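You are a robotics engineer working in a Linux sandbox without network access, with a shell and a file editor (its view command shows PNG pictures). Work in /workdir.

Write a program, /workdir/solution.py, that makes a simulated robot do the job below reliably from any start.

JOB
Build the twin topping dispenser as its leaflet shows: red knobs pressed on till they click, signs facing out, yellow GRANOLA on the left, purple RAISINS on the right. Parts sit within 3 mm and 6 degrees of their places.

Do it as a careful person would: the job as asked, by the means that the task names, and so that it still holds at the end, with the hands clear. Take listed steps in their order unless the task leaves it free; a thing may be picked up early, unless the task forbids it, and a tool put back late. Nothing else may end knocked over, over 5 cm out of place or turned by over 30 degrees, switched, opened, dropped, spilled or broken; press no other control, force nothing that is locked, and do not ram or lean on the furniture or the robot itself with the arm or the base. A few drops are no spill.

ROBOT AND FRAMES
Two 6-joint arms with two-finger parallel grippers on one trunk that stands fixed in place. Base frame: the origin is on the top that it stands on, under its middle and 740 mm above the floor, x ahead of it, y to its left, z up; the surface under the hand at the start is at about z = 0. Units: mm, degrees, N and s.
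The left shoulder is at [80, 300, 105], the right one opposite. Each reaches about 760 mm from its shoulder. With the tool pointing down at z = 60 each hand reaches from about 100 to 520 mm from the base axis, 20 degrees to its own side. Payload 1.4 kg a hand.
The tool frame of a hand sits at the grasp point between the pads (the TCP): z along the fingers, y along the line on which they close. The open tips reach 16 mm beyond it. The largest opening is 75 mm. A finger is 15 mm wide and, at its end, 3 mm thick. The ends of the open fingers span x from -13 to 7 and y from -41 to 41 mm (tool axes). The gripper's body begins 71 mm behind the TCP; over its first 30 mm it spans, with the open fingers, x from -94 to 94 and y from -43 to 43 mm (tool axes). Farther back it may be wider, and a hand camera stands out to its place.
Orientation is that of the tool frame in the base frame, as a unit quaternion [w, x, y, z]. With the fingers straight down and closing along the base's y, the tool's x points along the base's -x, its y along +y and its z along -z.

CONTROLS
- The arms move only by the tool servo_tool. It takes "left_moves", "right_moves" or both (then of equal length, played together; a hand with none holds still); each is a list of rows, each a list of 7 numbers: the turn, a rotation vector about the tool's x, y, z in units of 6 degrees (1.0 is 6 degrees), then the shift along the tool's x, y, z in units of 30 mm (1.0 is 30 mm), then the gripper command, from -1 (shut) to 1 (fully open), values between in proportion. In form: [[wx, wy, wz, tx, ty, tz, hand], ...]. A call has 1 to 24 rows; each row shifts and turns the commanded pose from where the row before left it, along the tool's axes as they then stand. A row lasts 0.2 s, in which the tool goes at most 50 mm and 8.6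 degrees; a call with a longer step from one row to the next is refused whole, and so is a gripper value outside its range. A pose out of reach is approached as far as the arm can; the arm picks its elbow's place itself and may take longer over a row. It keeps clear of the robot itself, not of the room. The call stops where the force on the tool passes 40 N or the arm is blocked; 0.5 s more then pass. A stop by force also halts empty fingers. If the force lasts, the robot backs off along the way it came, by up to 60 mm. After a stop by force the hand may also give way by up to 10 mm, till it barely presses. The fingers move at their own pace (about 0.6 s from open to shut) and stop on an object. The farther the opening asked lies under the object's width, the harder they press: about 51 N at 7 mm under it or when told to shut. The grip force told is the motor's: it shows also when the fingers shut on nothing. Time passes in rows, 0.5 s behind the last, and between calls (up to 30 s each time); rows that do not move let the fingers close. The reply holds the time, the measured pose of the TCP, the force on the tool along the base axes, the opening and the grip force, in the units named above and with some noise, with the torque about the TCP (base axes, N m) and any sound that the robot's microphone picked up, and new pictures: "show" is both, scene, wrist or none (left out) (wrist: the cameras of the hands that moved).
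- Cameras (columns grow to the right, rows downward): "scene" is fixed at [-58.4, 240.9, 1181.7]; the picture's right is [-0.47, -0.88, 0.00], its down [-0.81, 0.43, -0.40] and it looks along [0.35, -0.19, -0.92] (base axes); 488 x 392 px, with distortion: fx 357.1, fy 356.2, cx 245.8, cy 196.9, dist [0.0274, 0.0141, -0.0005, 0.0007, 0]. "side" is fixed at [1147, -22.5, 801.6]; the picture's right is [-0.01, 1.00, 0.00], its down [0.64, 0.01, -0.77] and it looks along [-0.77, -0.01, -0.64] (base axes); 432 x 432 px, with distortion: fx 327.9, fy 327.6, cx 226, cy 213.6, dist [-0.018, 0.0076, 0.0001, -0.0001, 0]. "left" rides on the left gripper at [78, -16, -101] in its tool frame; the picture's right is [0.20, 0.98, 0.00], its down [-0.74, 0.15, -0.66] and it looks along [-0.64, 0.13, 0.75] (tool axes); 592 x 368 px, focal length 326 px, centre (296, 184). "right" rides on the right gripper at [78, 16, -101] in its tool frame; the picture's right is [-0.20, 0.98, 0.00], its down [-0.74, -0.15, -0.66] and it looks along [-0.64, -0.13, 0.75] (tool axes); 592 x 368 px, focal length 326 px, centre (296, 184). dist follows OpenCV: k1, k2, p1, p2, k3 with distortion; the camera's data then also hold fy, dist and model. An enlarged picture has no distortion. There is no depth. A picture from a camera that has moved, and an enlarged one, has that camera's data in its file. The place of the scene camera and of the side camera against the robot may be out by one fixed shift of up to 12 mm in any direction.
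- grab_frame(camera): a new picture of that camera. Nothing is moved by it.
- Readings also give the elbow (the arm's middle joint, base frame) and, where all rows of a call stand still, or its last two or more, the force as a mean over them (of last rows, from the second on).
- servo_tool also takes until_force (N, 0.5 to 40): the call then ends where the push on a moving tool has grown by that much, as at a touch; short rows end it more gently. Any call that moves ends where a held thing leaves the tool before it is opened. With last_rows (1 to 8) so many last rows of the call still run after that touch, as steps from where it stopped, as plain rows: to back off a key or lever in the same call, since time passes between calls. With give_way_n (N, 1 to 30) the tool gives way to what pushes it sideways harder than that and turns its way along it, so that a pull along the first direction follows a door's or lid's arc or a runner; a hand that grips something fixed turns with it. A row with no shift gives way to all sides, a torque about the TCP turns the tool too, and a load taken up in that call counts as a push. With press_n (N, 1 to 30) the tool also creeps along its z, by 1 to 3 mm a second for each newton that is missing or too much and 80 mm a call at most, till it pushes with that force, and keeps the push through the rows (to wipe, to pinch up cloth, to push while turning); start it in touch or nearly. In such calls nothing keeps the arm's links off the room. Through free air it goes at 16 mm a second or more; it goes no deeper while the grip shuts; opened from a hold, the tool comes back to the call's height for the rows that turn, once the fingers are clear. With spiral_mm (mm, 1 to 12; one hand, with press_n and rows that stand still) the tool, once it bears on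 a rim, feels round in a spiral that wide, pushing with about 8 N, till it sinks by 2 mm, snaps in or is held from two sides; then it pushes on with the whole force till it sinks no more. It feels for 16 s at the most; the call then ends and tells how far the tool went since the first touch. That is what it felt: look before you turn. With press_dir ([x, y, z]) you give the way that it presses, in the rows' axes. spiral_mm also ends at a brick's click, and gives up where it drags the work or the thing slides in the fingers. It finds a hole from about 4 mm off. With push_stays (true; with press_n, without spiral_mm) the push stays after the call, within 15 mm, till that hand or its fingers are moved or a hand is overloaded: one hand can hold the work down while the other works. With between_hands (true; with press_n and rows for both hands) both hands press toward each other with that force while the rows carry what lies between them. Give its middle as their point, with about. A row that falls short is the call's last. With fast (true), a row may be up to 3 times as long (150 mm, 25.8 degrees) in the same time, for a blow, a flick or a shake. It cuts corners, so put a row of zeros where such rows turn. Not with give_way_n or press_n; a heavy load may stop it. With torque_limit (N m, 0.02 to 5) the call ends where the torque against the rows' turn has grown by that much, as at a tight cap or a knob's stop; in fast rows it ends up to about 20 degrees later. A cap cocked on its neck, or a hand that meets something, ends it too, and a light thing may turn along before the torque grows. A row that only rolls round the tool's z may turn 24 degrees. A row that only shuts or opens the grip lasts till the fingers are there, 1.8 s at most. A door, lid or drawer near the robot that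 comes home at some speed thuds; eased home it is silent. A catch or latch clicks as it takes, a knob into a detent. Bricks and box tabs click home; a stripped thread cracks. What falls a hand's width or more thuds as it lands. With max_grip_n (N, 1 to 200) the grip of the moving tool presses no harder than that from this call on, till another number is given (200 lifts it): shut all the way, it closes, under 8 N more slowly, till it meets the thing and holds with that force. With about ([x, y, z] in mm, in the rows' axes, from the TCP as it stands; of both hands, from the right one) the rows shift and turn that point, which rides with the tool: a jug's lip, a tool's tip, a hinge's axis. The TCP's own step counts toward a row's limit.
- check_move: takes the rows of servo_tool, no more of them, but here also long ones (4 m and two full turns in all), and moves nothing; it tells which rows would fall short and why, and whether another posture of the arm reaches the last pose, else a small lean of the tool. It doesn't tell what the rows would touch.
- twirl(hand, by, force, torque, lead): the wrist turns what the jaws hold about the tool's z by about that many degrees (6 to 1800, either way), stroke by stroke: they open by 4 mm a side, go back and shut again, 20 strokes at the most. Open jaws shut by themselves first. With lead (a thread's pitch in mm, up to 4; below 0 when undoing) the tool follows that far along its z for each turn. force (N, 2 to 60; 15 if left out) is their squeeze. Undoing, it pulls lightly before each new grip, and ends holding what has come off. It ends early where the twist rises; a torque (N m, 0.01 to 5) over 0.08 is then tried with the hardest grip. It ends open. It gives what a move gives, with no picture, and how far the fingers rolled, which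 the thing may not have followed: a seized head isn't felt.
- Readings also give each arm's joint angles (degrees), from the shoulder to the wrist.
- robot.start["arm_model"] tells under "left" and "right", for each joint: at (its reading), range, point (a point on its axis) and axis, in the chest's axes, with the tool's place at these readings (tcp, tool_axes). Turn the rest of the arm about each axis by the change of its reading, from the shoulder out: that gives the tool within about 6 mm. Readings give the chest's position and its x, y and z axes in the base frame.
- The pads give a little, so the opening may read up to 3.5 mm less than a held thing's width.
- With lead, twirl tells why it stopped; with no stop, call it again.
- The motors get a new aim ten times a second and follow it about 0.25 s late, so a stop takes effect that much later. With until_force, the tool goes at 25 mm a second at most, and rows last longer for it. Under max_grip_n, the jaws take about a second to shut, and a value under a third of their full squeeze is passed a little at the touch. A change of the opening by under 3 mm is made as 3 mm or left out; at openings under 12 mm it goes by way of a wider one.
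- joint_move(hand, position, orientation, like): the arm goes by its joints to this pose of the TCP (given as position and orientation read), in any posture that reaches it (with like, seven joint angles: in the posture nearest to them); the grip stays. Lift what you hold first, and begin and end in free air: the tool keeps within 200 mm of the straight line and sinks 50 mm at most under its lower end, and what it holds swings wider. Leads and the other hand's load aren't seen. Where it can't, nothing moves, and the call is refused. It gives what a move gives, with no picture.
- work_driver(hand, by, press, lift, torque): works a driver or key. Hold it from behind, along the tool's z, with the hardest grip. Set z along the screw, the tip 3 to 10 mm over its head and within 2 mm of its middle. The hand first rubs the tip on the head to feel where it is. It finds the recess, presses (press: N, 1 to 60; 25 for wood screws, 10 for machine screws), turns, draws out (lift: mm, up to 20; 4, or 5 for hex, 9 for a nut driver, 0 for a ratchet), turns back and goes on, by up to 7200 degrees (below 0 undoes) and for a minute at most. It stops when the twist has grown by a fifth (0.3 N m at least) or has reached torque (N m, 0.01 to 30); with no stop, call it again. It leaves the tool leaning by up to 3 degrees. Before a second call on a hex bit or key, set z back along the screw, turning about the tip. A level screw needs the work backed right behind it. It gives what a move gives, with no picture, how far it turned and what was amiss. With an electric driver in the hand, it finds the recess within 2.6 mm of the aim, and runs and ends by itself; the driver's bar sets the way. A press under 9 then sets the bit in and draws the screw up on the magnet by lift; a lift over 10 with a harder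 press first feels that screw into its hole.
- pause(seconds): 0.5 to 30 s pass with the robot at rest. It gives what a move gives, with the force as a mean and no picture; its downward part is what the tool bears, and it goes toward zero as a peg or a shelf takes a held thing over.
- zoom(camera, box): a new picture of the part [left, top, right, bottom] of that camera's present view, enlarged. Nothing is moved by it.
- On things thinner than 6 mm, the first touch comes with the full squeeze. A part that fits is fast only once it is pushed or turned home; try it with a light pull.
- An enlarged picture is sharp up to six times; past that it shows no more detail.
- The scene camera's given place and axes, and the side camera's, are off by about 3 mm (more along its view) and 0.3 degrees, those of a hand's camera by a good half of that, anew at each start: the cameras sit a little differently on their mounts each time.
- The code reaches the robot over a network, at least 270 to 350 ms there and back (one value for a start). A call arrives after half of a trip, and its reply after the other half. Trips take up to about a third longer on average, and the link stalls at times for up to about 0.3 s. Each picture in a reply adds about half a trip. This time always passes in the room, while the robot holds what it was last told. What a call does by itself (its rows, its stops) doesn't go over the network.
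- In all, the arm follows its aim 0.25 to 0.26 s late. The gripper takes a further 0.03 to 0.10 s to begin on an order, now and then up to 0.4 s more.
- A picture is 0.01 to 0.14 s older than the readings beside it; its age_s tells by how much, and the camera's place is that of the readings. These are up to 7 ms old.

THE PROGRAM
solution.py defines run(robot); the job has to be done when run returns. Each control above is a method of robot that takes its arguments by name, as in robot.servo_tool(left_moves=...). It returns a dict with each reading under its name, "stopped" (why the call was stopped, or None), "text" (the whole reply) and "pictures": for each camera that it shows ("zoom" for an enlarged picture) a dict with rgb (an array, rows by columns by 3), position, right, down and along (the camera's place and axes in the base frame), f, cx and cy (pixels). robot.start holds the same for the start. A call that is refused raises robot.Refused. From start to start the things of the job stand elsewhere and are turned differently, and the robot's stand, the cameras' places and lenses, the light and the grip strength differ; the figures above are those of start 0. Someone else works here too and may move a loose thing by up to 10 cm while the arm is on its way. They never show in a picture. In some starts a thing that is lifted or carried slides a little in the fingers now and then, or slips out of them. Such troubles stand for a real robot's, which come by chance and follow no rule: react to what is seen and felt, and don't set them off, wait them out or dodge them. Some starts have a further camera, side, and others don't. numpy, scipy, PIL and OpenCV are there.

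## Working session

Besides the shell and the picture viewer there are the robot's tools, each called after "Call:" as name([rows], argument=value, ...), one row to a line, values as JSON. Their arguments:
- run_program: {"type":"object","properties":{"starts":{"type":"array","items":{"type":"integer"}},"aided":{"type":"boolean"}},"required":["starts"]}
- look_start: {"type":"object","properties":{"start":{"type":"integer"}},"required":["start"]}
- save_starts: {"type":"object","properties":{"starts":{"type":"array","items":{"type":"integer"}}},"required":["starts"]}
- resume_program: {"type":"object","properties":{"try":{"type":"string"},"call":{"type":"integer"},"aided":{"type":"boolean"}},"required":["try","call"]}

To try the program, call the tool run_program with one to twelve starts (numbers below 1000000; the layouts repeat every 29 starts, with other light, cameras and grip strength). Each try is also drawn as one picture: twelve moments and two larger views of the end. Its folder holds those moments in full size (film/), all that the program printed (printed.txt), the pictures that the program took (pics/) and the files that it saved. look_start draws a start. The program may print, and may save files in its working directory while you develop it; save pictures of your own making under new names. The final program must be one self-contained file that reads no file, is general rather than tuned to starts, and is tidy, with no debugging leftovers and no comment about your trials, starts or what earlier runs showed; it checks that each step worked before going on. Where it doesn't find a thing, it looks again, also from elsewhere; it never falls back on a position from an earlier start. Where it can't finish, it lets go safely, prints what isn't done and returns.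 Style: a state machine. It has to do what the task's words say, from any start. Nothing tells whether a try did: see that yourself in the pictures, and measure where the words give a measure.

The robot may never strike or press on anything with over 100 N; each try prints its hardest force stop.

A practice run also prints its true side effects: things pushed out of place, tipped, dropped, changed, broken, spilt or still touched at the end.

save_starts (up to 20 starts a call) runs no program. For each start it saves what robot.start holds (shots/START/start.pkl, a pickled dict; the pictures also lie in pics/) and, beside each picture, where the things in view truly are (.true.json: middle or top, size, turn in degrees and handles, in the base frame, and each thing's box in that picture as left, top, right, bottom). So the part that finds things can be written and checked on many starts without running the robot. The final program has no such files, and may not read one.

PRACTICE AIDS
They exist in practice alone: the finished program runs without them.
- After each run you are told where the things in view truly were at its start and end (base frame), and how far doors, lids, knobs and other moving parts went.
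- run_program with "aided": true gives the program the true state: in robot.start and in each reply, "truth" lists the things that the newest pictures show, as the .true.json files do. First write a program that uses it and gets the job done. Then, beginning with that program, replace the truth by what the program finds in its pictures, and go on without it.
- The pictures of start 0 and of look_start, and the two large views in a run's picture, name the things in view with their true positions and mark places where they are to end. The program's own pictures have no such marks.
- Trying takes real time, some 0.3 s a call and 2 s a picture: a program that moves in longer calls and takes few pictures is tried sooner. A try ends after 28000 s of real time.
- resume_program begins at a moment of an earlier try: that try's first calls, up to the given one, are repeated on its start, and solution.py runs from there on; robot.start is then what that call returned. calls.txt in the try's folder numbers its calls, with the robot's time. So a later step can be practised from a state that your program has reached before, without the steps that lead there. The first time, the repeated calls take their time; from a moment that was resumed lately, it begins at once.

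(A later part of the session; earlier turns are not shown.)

View /workdir/runs/031_start41/film.png

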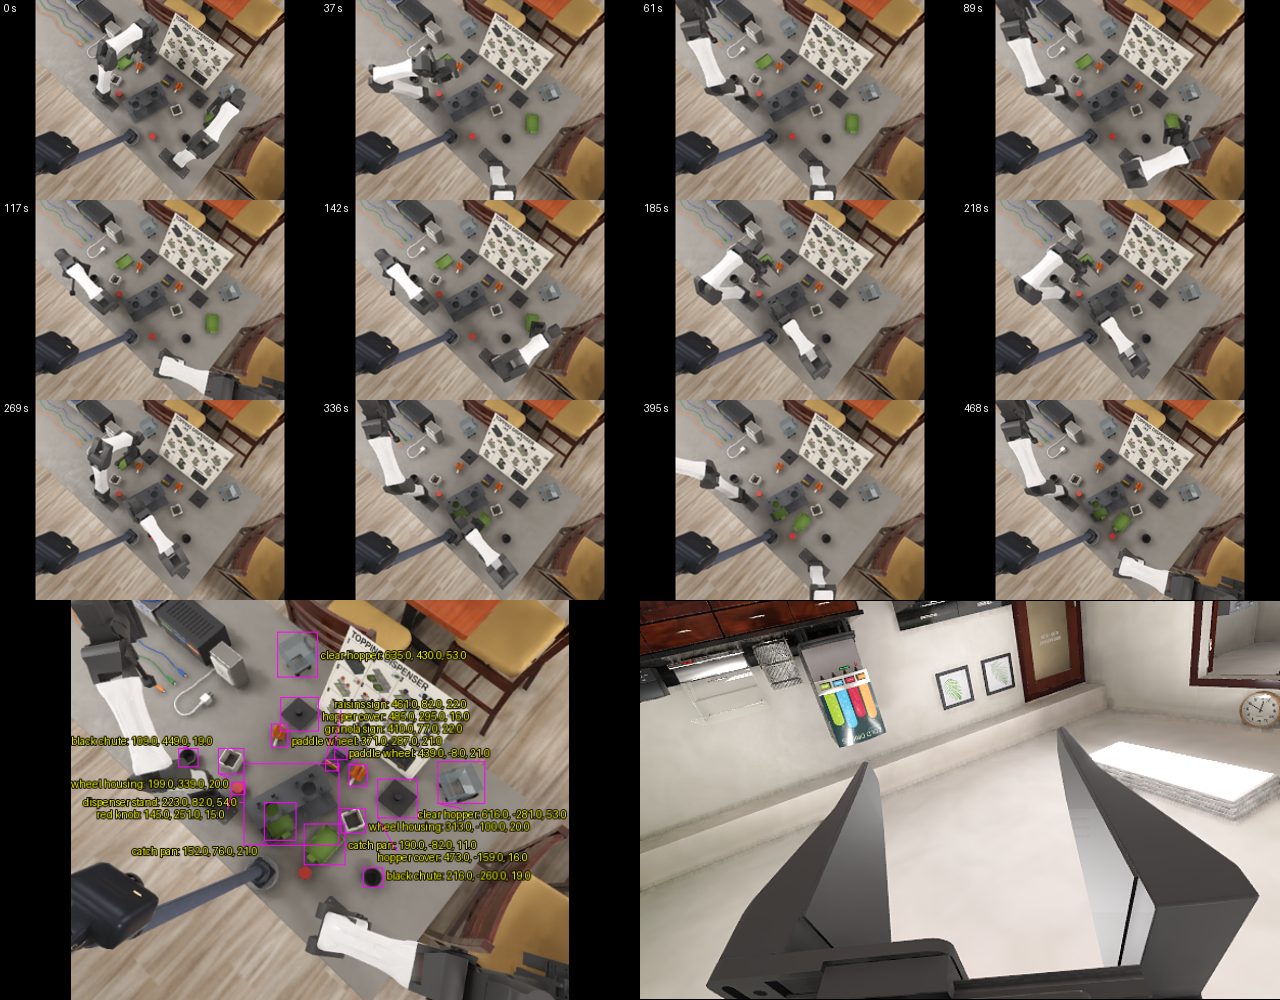

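```bash
cd /workdir; wc src/*.py
```

```text
   125    390   2724 src/a_base.py
   168   1090   8932 src/b_shape.py
   134    665   5054 src/c_models.py
   346   2226  18193 src/d_vision.py
   222   1556  11612 src/e_arm.py
   217   1325  11385 src/f_rig.py
   152   1295   8787 src/g_kinds.py
   494   3519  28209 src/h_plan.py
   275   1825  15583 src/i_sight.py
   689   3476  33627 src/j_job.py
  2822  17367 144106 total
```

```bash
cd /workdir; cat src/j_job.py | head -420
```

```text
# ---------------------------------------------------------------- the job

ASIDE = np.array([135.0, 12, 35, 10, 0, 0])
HOME = np.array([60.0, -15, 68, 55, 0, 0])
CRAMPED, PATIENCE, MISHAPS = 14.0, 160, 16
LETTERED, BLOCKED = 9.0, 7.0
SWAY = 7 * turns(Z, 8)[:, :2, 0]
PROBES = ((0, 0), (0, 0), (1.1, 0.6), (-1.1, -0.6), (-1.1, 1.1), (1.1, -1.1), (2, 0), (-2, 0), (0, 2), (0, -2))


def outward(arm, q):
    return q * (SIDE[arm.name], 1, 1, 1, 1, 1)


class Job:
    """The state machine: each state does one step, checks it and gives the state that comes next."""

    def __init__(self, robot):
        self.rig = Rig(robot)
        self.bench = Bench(self.rig)
        self.sight = Sight(self.bench)
        self.arms = list(self.rig.arms.values())
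        self.state, self.move, self.station, self.hold = self.wake, None, None, None
        self.calibrated, self.stage, self.probes, self.most, self.idle, self.mishaps, self.fumbles = False, 0, 0, 0, 0, 0, 0
        self.blind_spots, self.reviews, self.snaps = [], 0, np.inf

    def step(self):
        placed = sum(t.station is not None for t in self.bench.things) if self.state == self.choose else 0
        if placed > self.most:
            self.most, self.idle, self.mishaps, self.bench.taboo = placed, 0, 0, []
        self.idle += 1
        if self.idle > PATIENCE or self.mishaps > MISHAPS:
            self.state = self.give_up
        try:
            self.state = self.state()
        except Exception as setback:
            self.note(setback)
            self.state = self.recover

    def note(self, setback):
        print(f"{self.state.__name__}: {setback}")
        self.trouble, self.mishaps, self.fumbles = setback, self.mishaps + 1, self.fumbles + 1
        if not isinstance(setback, Lost) and self.state in (self.approach, self.grasp, self.carry, self.set_down, self.line_up,
                                                            self.insert, self.withdraw, self.shove):
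            self.bench.taboo.append((self.move.arm, self.move.arm.goal))

    @property
    def carrier(self):
        return next((arm for arm in self.arms if arm.load is not None), None)

    # -------- ways of moving

    def other(self, arm):
        return self.rig.arms[OTHER[arm.name]]

    def make_way(self, arm, postures):
        """Send the other arm home if it stands where this one has to go."""
        other = self.other(arm)
        balls = arm.balls(np.array(postures), WIDEST).reshape(-1, 4)
        for retreat in (HOME, ASIDE):
            if ball_gaps(balls, other.balls(other.q, other.gap)).min() < 55:
                self.travel(other, outward(other, retreat))

    def set_opening(self, arm, opening):
        """Have the fingers go to an opening with the next move, leaving a tight spot first."""
        before, room = arm.opening, ROOMY
        for arm.opening in np.linspace(before, opening, 5)[1:]:
            room = min(room, self.bench.room(arm, arm.goal[None])[0])
        if opening != before and room < 8:
            arm.opening = before
            self.travel(arm, lifted(arm.goal, VIA_POSTURES[1], 1))
        arm.opening = float(opening)

    def route(self, arm, goal):
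        try:
            return self.bench.route(arm, goal)
        except Setback:
            other = self.other(arm)
            self.rig.move({other: self.bench.route(other, outward(other, HOME))})
            return self.bench.route(arm, goal)

    def travel(self, arm, goal):
        self.rig.move({arm: self.route(arm, goal)})

    def posture(self, arm, tool):
        q = arm.solve(tool)
        if leeway(q) < 0:
            raise Setback(f"the {arm.name} arm doesn't reach")
        return q

    def arrive(self, arm, tool, check):
        """Travel to a pose, stopping a hand's width short of it to check that nothing has moved."""
        path = np.vstack([arm.goal, paced(arm, [arm.goal, *self.route(arm, self.posture(arm, tool))], 10)])
        left = np.linalg.norm(arm.frames(path)[:, 6, :3, 3] - tool[:3, 3], axis=1)
        stop = max(np.flatnonzero(left > 110), default=0)
        if stop:
            self.rig.move({arm: path[1:stop + 1]})
            self.rig.settle(arm, 3, 1)
        before = {t: t.pose for t in self.bench.things if t is not arm.load}
        check()
        if any(apart(pose, t.pose)[0] > 8 or apart(pose, t.pose)[1] > 10 for t, pose in before.items()):
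            return False
        self.rig.move({arm: path[stop + 1:]}, 18)
        return True

    def watch(self, arm, postures, points):
        """Let the other arm look at the points from across this arm's own line of sight."""
        other = self.other(arm)
        own_line = unit((arm.frames(postures[-1])[6] @ arm.camera.local)[:3, 3] - points.mean(0))
        q = self.bench.vantage(other, points, 220, 720,
                               lambda lines: -2 * (lines @ own_line) ** 2 - 1.5 * np.abs(lines[:, 2] - 0.35), postures)[1]
        if norm(q - other.goal) > 0.1:
            self.travel(other, q)
        self.make_way(arm, postures)

    def face(self, points, near, far, liking):
        """Bring the camera of whichever free arm does it best before the points. Gives that arm."""
        options = [(*self.bench.vantage(arm, points, near, far, liking), arm) for arm in self.arms if arm.load is None]
        cost, q, arm = min(options, key=lambda option: option[0])
        if np.isfinite(cost):
            self.set_opening(arm, WIDEST)
            self.travel(arm, q)
        return arm

    # -------- finding the parts

    def wake(self):
        self.rig.move({arm: [lifted(arm.q, VIA_POSTURES[0], 1), outward(arm, HOME), outward(arm, ASIDE)] for arm in self.arms})
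        return self.survey

    def survey(self):
        """With the arms out of the way, find the things that are new or no longer where they were."""
        for arm in self.arms:
            goal = outward(arm, ASIDE if arm.load is None else HOME)
            if norm(arm.goal - goal) > 1:
                self.travel(arm, goal)
        points = table_points(40)
        view = self.sight.overview = self.rig.panorama("scene", np.vstack([points, points[points[:, 0] > 500] + 260 * Z]), 0.8)
        if self.bench.things:
            fit = self.sight.fit([view])
            fit.undo()
            for thing in fit.things[:]:
                least = 0.3 if thing.kind.holds or thing.kind.name == "stand" else PRESENT
                if thing.parent is None and fit.seen[thing] > 12 and fit.support[thing] < least * thing.kind.clarity:
                    self.sight.forget(thing)
        self.sight.find(view)
        self.sight.fit([view]).accept()
        self.sight.chart()
        hidden = points[~view.shows(points + 15 * Z) & (ball_gaps(np.c_[points, np.full(len(points), 25)], FURNITURE) > 0)]
        near = hidden[np.argsort(np.linalg.norm(hidden - (250, 0, 0), axis=1))]
        self.blind_spots = [t.middle * (1, 1, 0) for t in self.bench.lost] + list(near[:len(near) // 2]) + list(table_points(230))
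        if self.carrier and not self.carrier.load.carried:
            self.carrier.load = None
        if not self.calibrated:
            return self.calibrate
        if self.carrier:
            return self.carry if self.carrier.load in self.bench.things and self.fumbles < 3 else self.lay_aside
        return self.choose

    def search(self):
        """Look for what is missing from close by: where it was, where the scene camera is blind, and then all over."""
        if not self.blind_spots:
            raise Setback(f"no {' and no '.join(self.sight.missing())} is to be seen")
        spot = self.blind_spots.pop(0)
        arm = self.face(spot + 45 * COMPASS + 15 * Z, 260, 480, lambda lines: 2 * lines[:, 2])
        view = self.rig.view(arm.name)
        self.sight.accept(self.sight.fit([view]))
        self.sight.find(view)
        self.sight.chart()
        spots = np.reshape(self.blind_spots, (-1, 3))
        seen = [k for k in unhidden(view, spots + 15 * Z, self.sight.hiders()) if norm(spots[k] - spot) < 130]
        self.blind_spots = list(np.delete(spots, seen, 0))
        return self.choose

    def confirm(self):
        """Look from close by at a thing that so far was only seen from afar."""
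        thing = next(t for t in self.bench.things if not t.proven)
        if thing.station is not None:
            return self.examine(thing, np.zeros(3))
        arm = self.face(apply(thing.pose, thing.shape.skin), 150 + thing.shape.radius, 320 + 2 * thing.shape.radius,
                        lambda lines: -2 * np.abs(lines[:, 2] - 0.7))
        self.sight.look(thing, arm)
        if self.sight.rate(self.sight.views[0], thing.kind, 0, thing.pose, thing)[0] < 0.26 * thing.kind.clarity:
            raise Lost(thing)
        thing.proven = True
        return self.choose

    def read_signs(self):
        """Tell the lettered face of each sign from the plain one."""
        sign = next(t for t in self.bench.things if t.unread)
        face = apply(sign.pose, np.array([(x, y, z) for x in (-18, 0, 18) for y in (-3, 3) for z in (16, 30)], float))
        arm = self.face(face, 130, 330, lambda lines: 4 * np.minimum(np.abs(lines @ sign.pose[:3, 1]), 0.75))
        self.sight.look(sign, arm)
        side, contrast = self.sight.lettering(self.sight.views[0], sign)
        if contrast is not None:
            sign.unread = False
            if (contrast > LETTERED) == (side > 0):
                sign.pose = sign.pose @ HALF_TURN
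        return self.choose

    def calibrate(self):
        """Each arm learns where its hand truly is by looking at the things from postures that differ widely."""
        votes = {thing: np.zeros(len(thing.kind.looks)) for thing in self.bench.things if len(thing.kind.looks) > 1}
        for arm in self.arms:
            near = sorted(self.bench.things, key=lambda t: norm(t.middle - arm.shoulder[:3, 3] - 250 * X))[:8]
            point, done = np.mean([t.middle for t in near], axis=0), []
            postures, eyes = self.bench.viewpoints(arm, point, 300, 600)
            postures = postures[(eyes[:, 2] > 230) & (np.abs(postures[:, 0]) < 100)][:400]
            postures = postures[(self.bench.room(arm, postures) > 35) & (arm.balls(postures, WIDEST)[:, :-LINK_COUNT, 2].min(1) > 150)]
            for _ in range(8):
                spread = [np.linalg.norm(postures - q, axis=1) for q in done] or [-np.linalg.norm(postures - lifted(postures, VIA_POSTURES[0], 1) * (1, 1, 1, 1, 0, 0), axis=1)]
                best = np.argmax(np.min(spread, axis=0))
                self.travel(arm, postures[best])
                view = self.rig.view(arm.name)
                fit = self.sight.fit([view])
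                if sum(fit.support[t] * fit.seen[t] for t in fit.things) > 0.3 * sum(fit.seen.values()) + 20:
                    self.sight.accept(fit)
                    done.append(postures[best])
                    self.sight.find(view)
                    for thing in votes:
                        votes[thing] += self.sight.audit(view, thing) if fit.seen[thing] > 15 else 0
                else:
                    fit.undo()
                postures = np.delete(postures, best, 0)
                if len(done) == 4:
                    break
            self.travel(arm, outward(arm, HOME))
        for camera in self.rig.fixed:
            view = self.rig.view(camera, self.sight.middles() + 60 * Z)
            self.sight.fit([view]).accept()
        for thing, vote in votes.items():
            if vote.max() > 1.1 * vote[0] + 5:
                thing.pose = thing.pose @ thing.kind.looks[vote.argmax()]
                self.sight.unsettle(thing)
        self.sight.chart()
        self.calibrated = True
        return self.choose

    # -------- bringing a part

    def open_seats(self):
        """The kinds and stations of the first step that isn't done."""
        for step in STEPS:
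            seats = [(name, k) for k, name in enumerate(step) if not any(t.station == k for t in self.bench.all(name))]
            if seats:
                return seats
        return []

    def choose(self):
        self.bench.busy, self.fumbles = np.zeros((0, 3)), 0
        for thing in self.bench.things if self.bench.all("stand") else []:
            if thing.station is not None and thing.kind.name in ("pan", *BASES) and not self.sits(thing):
                return self.plan_shove(thing) if thing.kind.name == "pan" else self.examine(thing, np.zeros(3))
        seats = self.open_seats()
        if not seats and "stand" not in self.sight.missing():
            return self.review
        needed = {"stand", *(name for name, _ in seats)} if not self.blind_spots else {*STOCK} - {"leaflet", "rack"}
        if needed & {*self.sight.missing()}:
            return self.search
        if not all(t.proven for t in self.bench.things):
            return self.confirm
        if seats[0][0] in SIGNS and any(t.unread for t in self.bench.things):
            return self.read_signs
        rescue = seats == [("hopper", 0), ("hopper", 1)] and plan_rescue(self.bench)
        if rescue:
            self.move, self.station = rescue, None
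            return self.approach if self.permitted(taking=True) else self.choose
        moves = {(thing, station): plan_move(self.bench, thing, station)
                 for name, station in seats for thing in self.bench.all(name) if thing.station is None}

        def total(pair, foresee=False):
            """The cost of this move and of the one that is then left, for which the first part may be in the way."""
            later = [(t, s) for t, s in moves if t is not pair[0] and s != pair[1]]
            with self.bench.supposing(*pair):
                costs = [(plan_move(self.bench, *other) if foresee else moves[other]).cost for other in later]
            return min(moves[pair].cost, 999) + 0.99 * min(costs + [99]) - 0.5 * pair[0].relays * (len(moves) > 1)

        totals = {}
        for pair in sorted(moves, key=total):
            if total(pair) < min(totals.values(), default=np.inf) - 2:
                totals[pair] = total(pair, foresee=True)
        thing, self.station = min(totals, key=totals.get)
        self.move = moves[thing, self.station]
        return self.begin(lambda: plan_move(self.bench, thing, self.station), self.approach, self.choose)

    def begin(self, plan, onward, again):
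        """Go on with the planned move, or first with one that makes room for it."""
        thing = self.move.thing
        if self.move.cost > CRAMPED:
            clearing = plan_clearing(self.bench, plan, self.move.cost, thing, self.station)
            if clearing:
                self.move, self.station, onward = clearing, None, self.approach
        if not np.isfinite(self.move.cost) and thing.parent is self.bench.stand:
            print(f"the {thing.kind.name} may not sit well, and no hand gets at it")
            thing.station, thing.stuck = self.station, True
            return again
        if not np.isfinite(self.move.cost):
            raise Setback(f"no hand can bring the {thing.kind.name} to its place")
        return onward if self.permitted(onward == self.approach) else again

    def permitted(self, taking):
        move = self.move
        source = [moved(move.thing.pose, offset) @ move.hold for offset in LIFT[0, [0, -1]]]
        return self.allowed(self.way_tools(move.hold)) and (not taking or self.allowed(source))

    def way_tools(self, hold):
        return [self.place(offset) @ hold for offset in self.move.way]

    def allowed(self, tools):
        """Ask the robot about poses of the hand, and about some around the last; what it refuses is shunned."""
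        arm, margin = self.move.arm, max(6 - len(self.bench.taboo) // 2, 0)
        postures = arm.solve(np.array([*tools, *(moved(tools[-1], margin * step) for step in (X, Y, -X, -Y, -Z))]))
        if self.rig.allows(arm, postures[leeway(postures) > -9], spare(self.move.width)):
            return True
        self.bench.taboo.append((arm, postures[len(tools) - 1]))
        return False

    def approach(self):
        arm, thing = self.move.arm, self.move.thing
        tool = thing.pose @ self.move.hold
        self.make_way(arm, [self.posture(arm, tool)])
        self.set_opening(arm, spare(self.move.width))
        if not self.arrive(arm, moved(tool, STAND_OFF * backward(tool)), lambda: self.sight.look(thing, arm)):
            return self.choose
        self.rig.settle(arm, 2, 1)
        self.sight.look(thing, arm)
        way, angle = apart(tool, thing.pose @ self.move.hold)
        return self.grasp if way < 10 and angle < 10 else self.choose

    def grasp(self):
        arm, thing, hold = self.move.arm, self.move.thing, self.move.hold
        tool = thing.pose @ hold
        self.rig.line(arm, moved(tool, 16 * backward(tool)))
        self.rig.line(arm, tool)
        if arm.lag() > 6:
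            raise Setback("the fingers met something")
        self.rig.settle(arm, 1.0, 2)
        self.rig.grip(arm, 0)
        miss = twist(shift(-PAD) @ inv(arm.hand.pose) @ thing.pose @ hold @ shift(PAD)) * (0, 1, 0, 1, 0, 1)
        if abs(arm.gap + 1.5 - self.move.width) > 4:
            raise Setback(f"the fingers shut to {arm.gap} mm")
        arm.load, lift = thing, LIFT[0, 0] if thing.parent is None else self.bench.stand.pose[:3, :3] @ thing.kind.ways[0, -3]
        thing.station, thing.stuck = None, False
        thing.ride_on(arm.hand, arm.hand.pose @ shift(PAD) @ untwist(miss) @ shift(-PAD) @ inv(hold))
        self.sight.unsettle(thing)
        self.rig.line(arm, moved(tool, lift))
        return self.carry

    def check_load(self, afar=False):
        arm = self.carrier
        if abs(arm.gap + 1.5 - self.move.width) > 7:
            raise Lost(arm.load)
        self.sight.look(arm.load, arm, afar)

    def place(self, offset):
        """Where the carried part is to be at an offset of its way."""
        site = self.move.target
        if site.station is None:
            return moved(site.pose @ self.move.twin, offset)
        return moved(self.bench.seat(site.thing.kind, site.station) @ self.move.twin, self.bench.stand.pose[:3, :3] @ offset)

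    def tool_at(self, offset):
        return self.place(offset) @ inv(self.move.thing.local)

    def carry(self):
        arm, thing = self.carrier, self.carrier.load
        self.check_load()
        base = self.bench.base_of(thing.kind, self.station) if thing.kind.base in BASES else None
        if (thing.kind.name, self.station) not in self.open_seats() or base and not self.sits(base):
            self.station = None
        move = plan_move(self.bench, thing, self.station, arm, self.move.width, self.move.cost + 3)
        if not np.isfinite(move.cost):
            return self.lay_aside
        self.move = move
        if not self.allowed(self.way_tools(inv(thing.local))):
            return self.carry
        self.stage, self.probes, self.snaps = 0, 0, self.rig.snaps
        postures, seated = [self.posture(arm, self.tool_at(offset)) for offset in self.move.way[:-2]], self.move.target.station is not None
        if seated:
            self.watch(arm, postures, apply(self.place(self.move.way[-3]), thing.shape.skin))
        else:
            self.make_way(arm, postures)
        way, angle = apart(thing.pose, self.place(self.move.way[-3]))
        if seated and way < 15 and angle < 15:
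            self.stage = len(self.move.way) - 3
        elif not self.arrive(arm, self.tool_at(self.move.way[0]), self.check_load):
            return self.carry
        return self.line_up if seated else self.set_down

    def let_go(self, parent, pose):
        arm, thing, out = self.move.arm, self.move.thing, self.move.target.out
        arm.load, thing.station, self.snaps = None, self.move.target.station, np.inf
        thing.ride_on(parent, pose)
        self.sight.unsettle(thing)
        self.rig.grip(arm, spare(self.move.width, True))
        tool = arm.frames(arm.goal)[6]
        self.rig.line(arm, moved(tool, STAND_OFF * backward(tool, out)))

    def set_down(self):
        arm, thing = self.move.arm, self.move.thing
        self.rig.settle(arm, 1.5, 2)
        self.check_load()
        self.rig.line(arm, self.tool_at(np.zeros(3)))
        self.rig.settle(arm, 1.0, 1)
        pose = self.place(np.zeros(3))
        thing.relays, thing.tumbled = thing.relays + 1, thing.tumbled and pose[2, 2] < 0.9
        self.let_go(None, moved(pose, (thing.pose - pose)[:3, 3] * (1, 1, 0)))
        self.sight.look(thing, arm)
        return self.choose

    def lose(self, arm):
        thing, arm.load = arm.load, None
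        thing.ride_on(None, thing.pose)
        self.sight.forget(thing)

    def lay_aside(self):
        """Put down a part that can't be put in as it is held, and find it anew."""
        arm = self.carrier
```

```bash
cd /workdir; sed -n 420,700p src/j_job.py
```

```text
        arm = self.carrier
        tool = plan_drop(self.bench, arm)
        self.travel(arm, self.posture(arm, moved(tool, STAND_OFF * Z)))
        self.rig.line(arm, tool)
        self.lose(arm)
        self.rig.grip(arm, spare(arm.gap))
        self.rig.line(arm, moved(tool, STAND_OFF * backward(tool)))
        return self.survey

    # -------- putting it in

    def miss(self, offset):
        """How far the leading end of the carried part is off an offset of its way, as a share of its play."""
        thing = self.move.thing
        place = thing.kind.twin(self.place(offset), thing.pose)
        error = apply(thing.pose, thing.kind.lead) - apply(place, thing.kind.lead)
        error = np.abs(error @ self.bench.stand.pose[:3, :3]).max(0)
        return max((error / thing.kind.play).max(), apart(thing.pose, place)[1] / 3)

    def shortfall(self, offset):
        return (self.move.thing.pose - self.place(offset))[:3, 3] @ self.move.target.out

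    def line_up(self):
        """Go to the next point of the way and correct by sight, most closely at the last one before the seat."""
        arm, thing, way = self.move.arm, self.move.thing, self.move.way
        last, offset = self.stage == len(way) - 3, way[self.stage]
        if last:
            offset = offset + self.aside()
        for within in (0.55, 0.65, 0.75, 0.85, 1.0, 1.5) if last else (3, 3, 3, 4):
            self.rig.line(arm, self.tool_at(offset))
            if arm.stray() > BLOCKED and self.stage:
                return self.withdraw
            self.rig.settle(arm, within * min(thing.kind.play), 2)
            self.check_load(afar=True)
            self.check_base()
            if self.miss(offset) < within:
                self.stage += not last
                return self.insert if last else self.line_up
        raise Setback(f"the {thing.kind.name} doesn't come into line")

    def check_base(self, nudged=False):
        """Make sure that the part on which the carried one is to sit is still in its own seat."""
        base = self.bench.base_of(self.move.thing.kind, self.station)
        if base and base.kind.name in BASES and (nudged or not base.proven):
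            self.sight.unsettle(base)
            self.sight.look(base, self.move.arm, afar=True)
            base.proven = True
            if not nudged and not self.sits(base):
                raise Setback(f"the {base.kind.name} seems out of its seat")

    def aside(self):
        """After a miss, the part is tried a little off the line that the pictures give."""
        u, v = PROBES[self.probes]
        return u * X + v * (Z if self.move.thing.kind.name == "knob" else Y)

    def insert(self):
        """Go just inside the base part, and on if nothing holds the part back."""
        arm, name, way = self.move.arm, self.move.thing.kind.name, self.move.way
        inside = way[-2] + self.aside()
        self.rig.line(arm, self.tool_at(inside), 6)
        self.rig.settle(arm, 1.2, 1)
        if name in SIGNS:
            self.check_base(nudged=True)
        elif self.shortfall(inside) > 1.8:
            self.check_load(afar=True)
        if self.shortfall(inside) > 2.8:
            return self.withdraw
        self.rig.line(arm, self.tool_at(way[-1]), 6)
        self.rig.settle(arm, 1.2, 3 if name in ("pan", "knob") else int(name not in SIGNS))
        return self.brace if name == "knob" else self.release

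    def brace(self):
        """Hold the stand down with the free hand, if that gets there."""
        arm, other = self.move.arm, self.other(self.move.arm)
        lead = arm.bend(arm.goal, self.move.thing.middle) @ self.bench.stand.pose[:3, :3] @ THRUST
        busy = arm.balls(arm.goal + np.outer((0, 18, 36), lead), arm.gap).reshape(-1, 4)
        self.set_opening(other, 0)
        self.hold = None
        for tool, tip, force in itertools.islice(plan_brace(self.bench, other, self.station, busy), 4):
            try:
                route = self.bench.route(other, self.posture(other, moved(tool, STAND_OFF * Z)))
            except Setback:
                continue
            if self.rig.allows(other, other.solve(tool[None]), 0):
                self.rig.move({other: route})
                self.rig.settle(other, 2, 1)
                self.sight.look(self.bench.stand, other)
                self.rig.line(other, moved(tool, -2 * Z))
                self.hold = Push(other, tip)
                for share in (0.3, 0.7, 1):
                    self.rig.bear(self.hold, -share * force * Z)
                break
        return self.press

    def press(self):
        """Push the knob harder and harder, swaying the push, till it snaps. The push slants down, which keeps the
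        housing in its seat."""
        arm, knob = self.move.arm, self.move.thing
        push, start = Push(arm, apply(knob.pose, 6 * Z)), self.shortfall(np.zeros(3))
        thrust = unit(self.bench.stand.pose[:3, :3] @ (THRUST * (1, 1, 1 if self.hold else 1.5)))
        across = unit(cross(thrust, Z))
        sways = [*SWAY @ [across, cross(across, thrust)], np.zeros(3)]
        for force in np.arange(6, 43, 2.8):
            if not self.rig.bear(push, force * thrust, sways if force > 18 else ()) or self.rig.snaps > self.snaps \
                    or norm(arm.force) > 33 or self.shortfall(np.zeros(3)) < start - 16:
                break
        self.rig.relax(push)
        if self.hold:
            self.rig.relax(self.hold)
            self.rig.line(self.hold.arm, moved(self.hold.arm.frames(self.hold.rest)[6], STAND_OFF * Z))
        self.sight.unsettle(self.bench.stand)
        if self.rig.snaps > self.snaps:
            return self.leave_knob
        self.check_load(afar=True)
        self.probes = len(PROBES) - 1
        return self.withdraw

    def leave_knob(self):
        """A knob that has snapped is never taken again, for its wheel would come with it."""
        self.sight.look(self.move.thing, self.move.arm, afar=True)
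        self.rig.line(self.move.arm, self.tool_at(np.zeros(3)))
        self.let_go(self.bench.stand, self.move.thing.pose)
        return self.choose

    def withdraw(self):
        """Take the part back, to try it a little aside."""
        arm, way = self.move.arm, self.move.way
        if self.shortfall(way[self.stage]) > 2 and self.stage:
            self.stage -= 1
        arm.trim = 0.5 * arm.trim
        self.rig.line(arm, self.tool_at(way[self.stage]))
        if self.move.thing.kind.name in SIGNS:
            self.check_base(nudged=True)
        self.probes += 1
        if self.probes == len(PROBES):
            raise Setback(f"the {self.move.thing.kind.name} doesn't go in")
        return self.line_up

    def release(self):
        thing, stand = self.move.thing, self.bench.stand
        place = moved(self.bench.seat(thing.kind, self.station), stand.pose[:3, :3] @ np.minimum(self.move.way[-1], 0))
        self.let_go(stand, thing.kind.twin(place, thing.pose))
        return self.inspect

    def sits(self, thing):
        seat = self.bench.seat(thing.kind, thing.station)
        way, angle = apart(thing.kind.twin(thing.pose, seat), seat)
        return way < 2.6 and angle < 4.5 or thing.stuck

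    def inspect(self):
        """Look whether the part sits; if that isn't plain, look again from another side."""
        arm, thing = self.move.arm, self.move.thing
        thing.proven = False
        if self.sight.look(thing, arm, afar=True).evidence(thing) < 12 or not self.sits(thing):
            return self.examine(thing, unit(arm.camera.pose[:3, 3] - thing.middle))
        return self.judge(thing)

    def examine(self, thing, own_line):
        arm = self.face(apply(thing.pose, thing.shape.skin), 180, 450,
                        lambda lines: -2 * (lines @ own_line) ** 2 - 1.5 * np.abs(lines[:, 2] - 0.35))
        self.sight.unsettle(thing)
        self.sight.look(thing, arm, afar=True)
        return self.judge(thing)

    def judge(self, thing):
        """A part that doesn't sit is taken up again, but a pan that lies in its rails is pushed home."""
        seat = self.bench.seat(thing.kind, thing.station)
        error = twist(inv(seat) @ thing.kind.twin(thing.pose, seat))
        thing.proven = True
        if not self.sits(thing):
            if thing.kind.name != "pan" or np.abs(error[[0, 1, 2, 3, 5]]).max() > 2.5:
                thing.station = None
        return self.choose

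    def shortness(self, pan):
        return -(inv(self.bench.seat(pan.kind, pan.station)) @ pan.pose)[1, 3]

    def plan_shove(self, pan):
        self.move, self.station = plan_push(self.bench, pan, self.shortness(pan)), pan.station
        return self.begin(lambda: plan_push(self.bench, pan, self.shortness(pan)), self.shove, self.choose)

    def shove(self):
        arm, pan, way = self.move.arm, self.move.thing, self.move.way
        tools = self.way_tools(self.move.hold)
        self.make_way(arm, [self.posture(arm, tools[1])])
        self.set_opening(arm, NARROWEST)
        if not self.arrive(arm, tools[0], lambda: self.sight.look(pan, arm)):
            return self.choose
        self.rig.settle(arm, 1.5, 2)
        self.sight.look(pan, arm)
        for offset in (way[1], way[-1] + 3 * Y):
            self.rig.line(arm, self.place(offset) @ self.move.hold, 6)
            self.rig.settle(arm, 1.5, 3)
        pan.pose = self.place(np.zeros(3))
        self.sight.unsettle(pan)
        for offset in (way[1], way[0]):
            self.rig.line(arm, self.place(offset) @ self.move.hold)
        return self.inspect

    # -------- setbacks and the end

    def back_off(self, arm):
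        """Stop pressing on whatever holds the arm back, and come away from it: back along the trail, or else upward."""
        if arm.load is None and arm.gap < arm.opening + 3:
            arm.opening = max(arm.opening, float(spare(self.move.width if self.move else WIDEST)))
        trail, tool = np.array([*arm.trail, arm.q]), arm.frames(arm.q)[6]
        places = arm.reading_at(trail)[:, :3, 3]
        nearest = np.argmin(np.linalg.norm(places[:-1] - places[-1], axis=1)) if arm.trail else 0
        back = trail[nearest::-1]
        way = np.cumsum(np.linalg.norm(np.diff(places[nearest::-1], axis=0, prepend=places[-1:]), axis=1))
        free = self.bench.room(arm, back) > 6
        ways = [back[:np.argmax(np.r_[(way > least) & free | (way > 55 + least), True]) + 1] for least in (15, 45)] \
            + [arm.solve(moved(tool, 40 * out)[None]) for out in (Z, backward(tool))] + [[lifted(arm.q, VIA_POSTURES[1], 0.3)]]
        for way in [w for w in ways if np.isfinite(w).all()]:
            arm.goal, arm.trim = arm.q, np.zeros(6)
            try:
                self.rig.grip(arm, arm.opening)
                self.rig.move({arm: way}, CREEP, slack=25)
                break
            except Setback as setback:
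                print(f"back_off: {setback}")
        arm.jolted = False

    def recover(self):
        arm, carrier = self.move.arm if self.move else None, self.carrier
        if carrier and carrier.gap < 1:
            self.lose(carrier)
        elif carrier and carrier.load.kind.name == "knob" and self.rig.snaps > self.snaps:
            self.let_go(self.bench.stand, self.place(np.zeros(3)))
        elif isinstance(self.trouble, Lost):
            self.sight.forget(self.trouble.thing)
        for each in self.arms:
            each.trim = np.zeros(6)
            if each.jolted or each is arm and self.bench.room(each, each.q[None])[0] < 6:
                self.back_off(each)
        return self.survey

    def review(self):
        """Look over the parts that could have been nudged since they were put in."""
        self.reviews += 1
        for station in range(2):
            parts = [t for t in self.bench.things if t.station == station and t.kind.name in ("pan", "hopper", "cover", *SIGNS)]
            front = -self.bench.stand.pose[:3, 1]
            arm = self.face(np.vstack([apply(t.pose, t.shape.skin[:12]) for t in parts]), 330, 650,
                            lambda lines: 2 * lines @ unit(front + 0.5 * Z))
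            for thing in parts:
                self.sight.look(thing, arm, afar=True)
                if not self.sits(thing) and self.reviews < 3:
                    self.move, self.station = None, station
                    return self.judge(thing)
        return self.finish

    def give_up(self):
        seats = self.open_seats()
        print(f"not done: {', '.join(name for name, _ in seats)} and the steps that follow" if seats else "not checked to the end")
        for step in [self.lay_aside] * bool(self.carrier) + [self.finish]:
            try:
                step()
            except Exception as setback:
                self.note(setback)

    def finish(self):
        for arm in self.arms:
            self.travel(arm, outward(arm, HOME))


def run(robot):
    job = Job(robot)
    while job.state:
        job.step()
```

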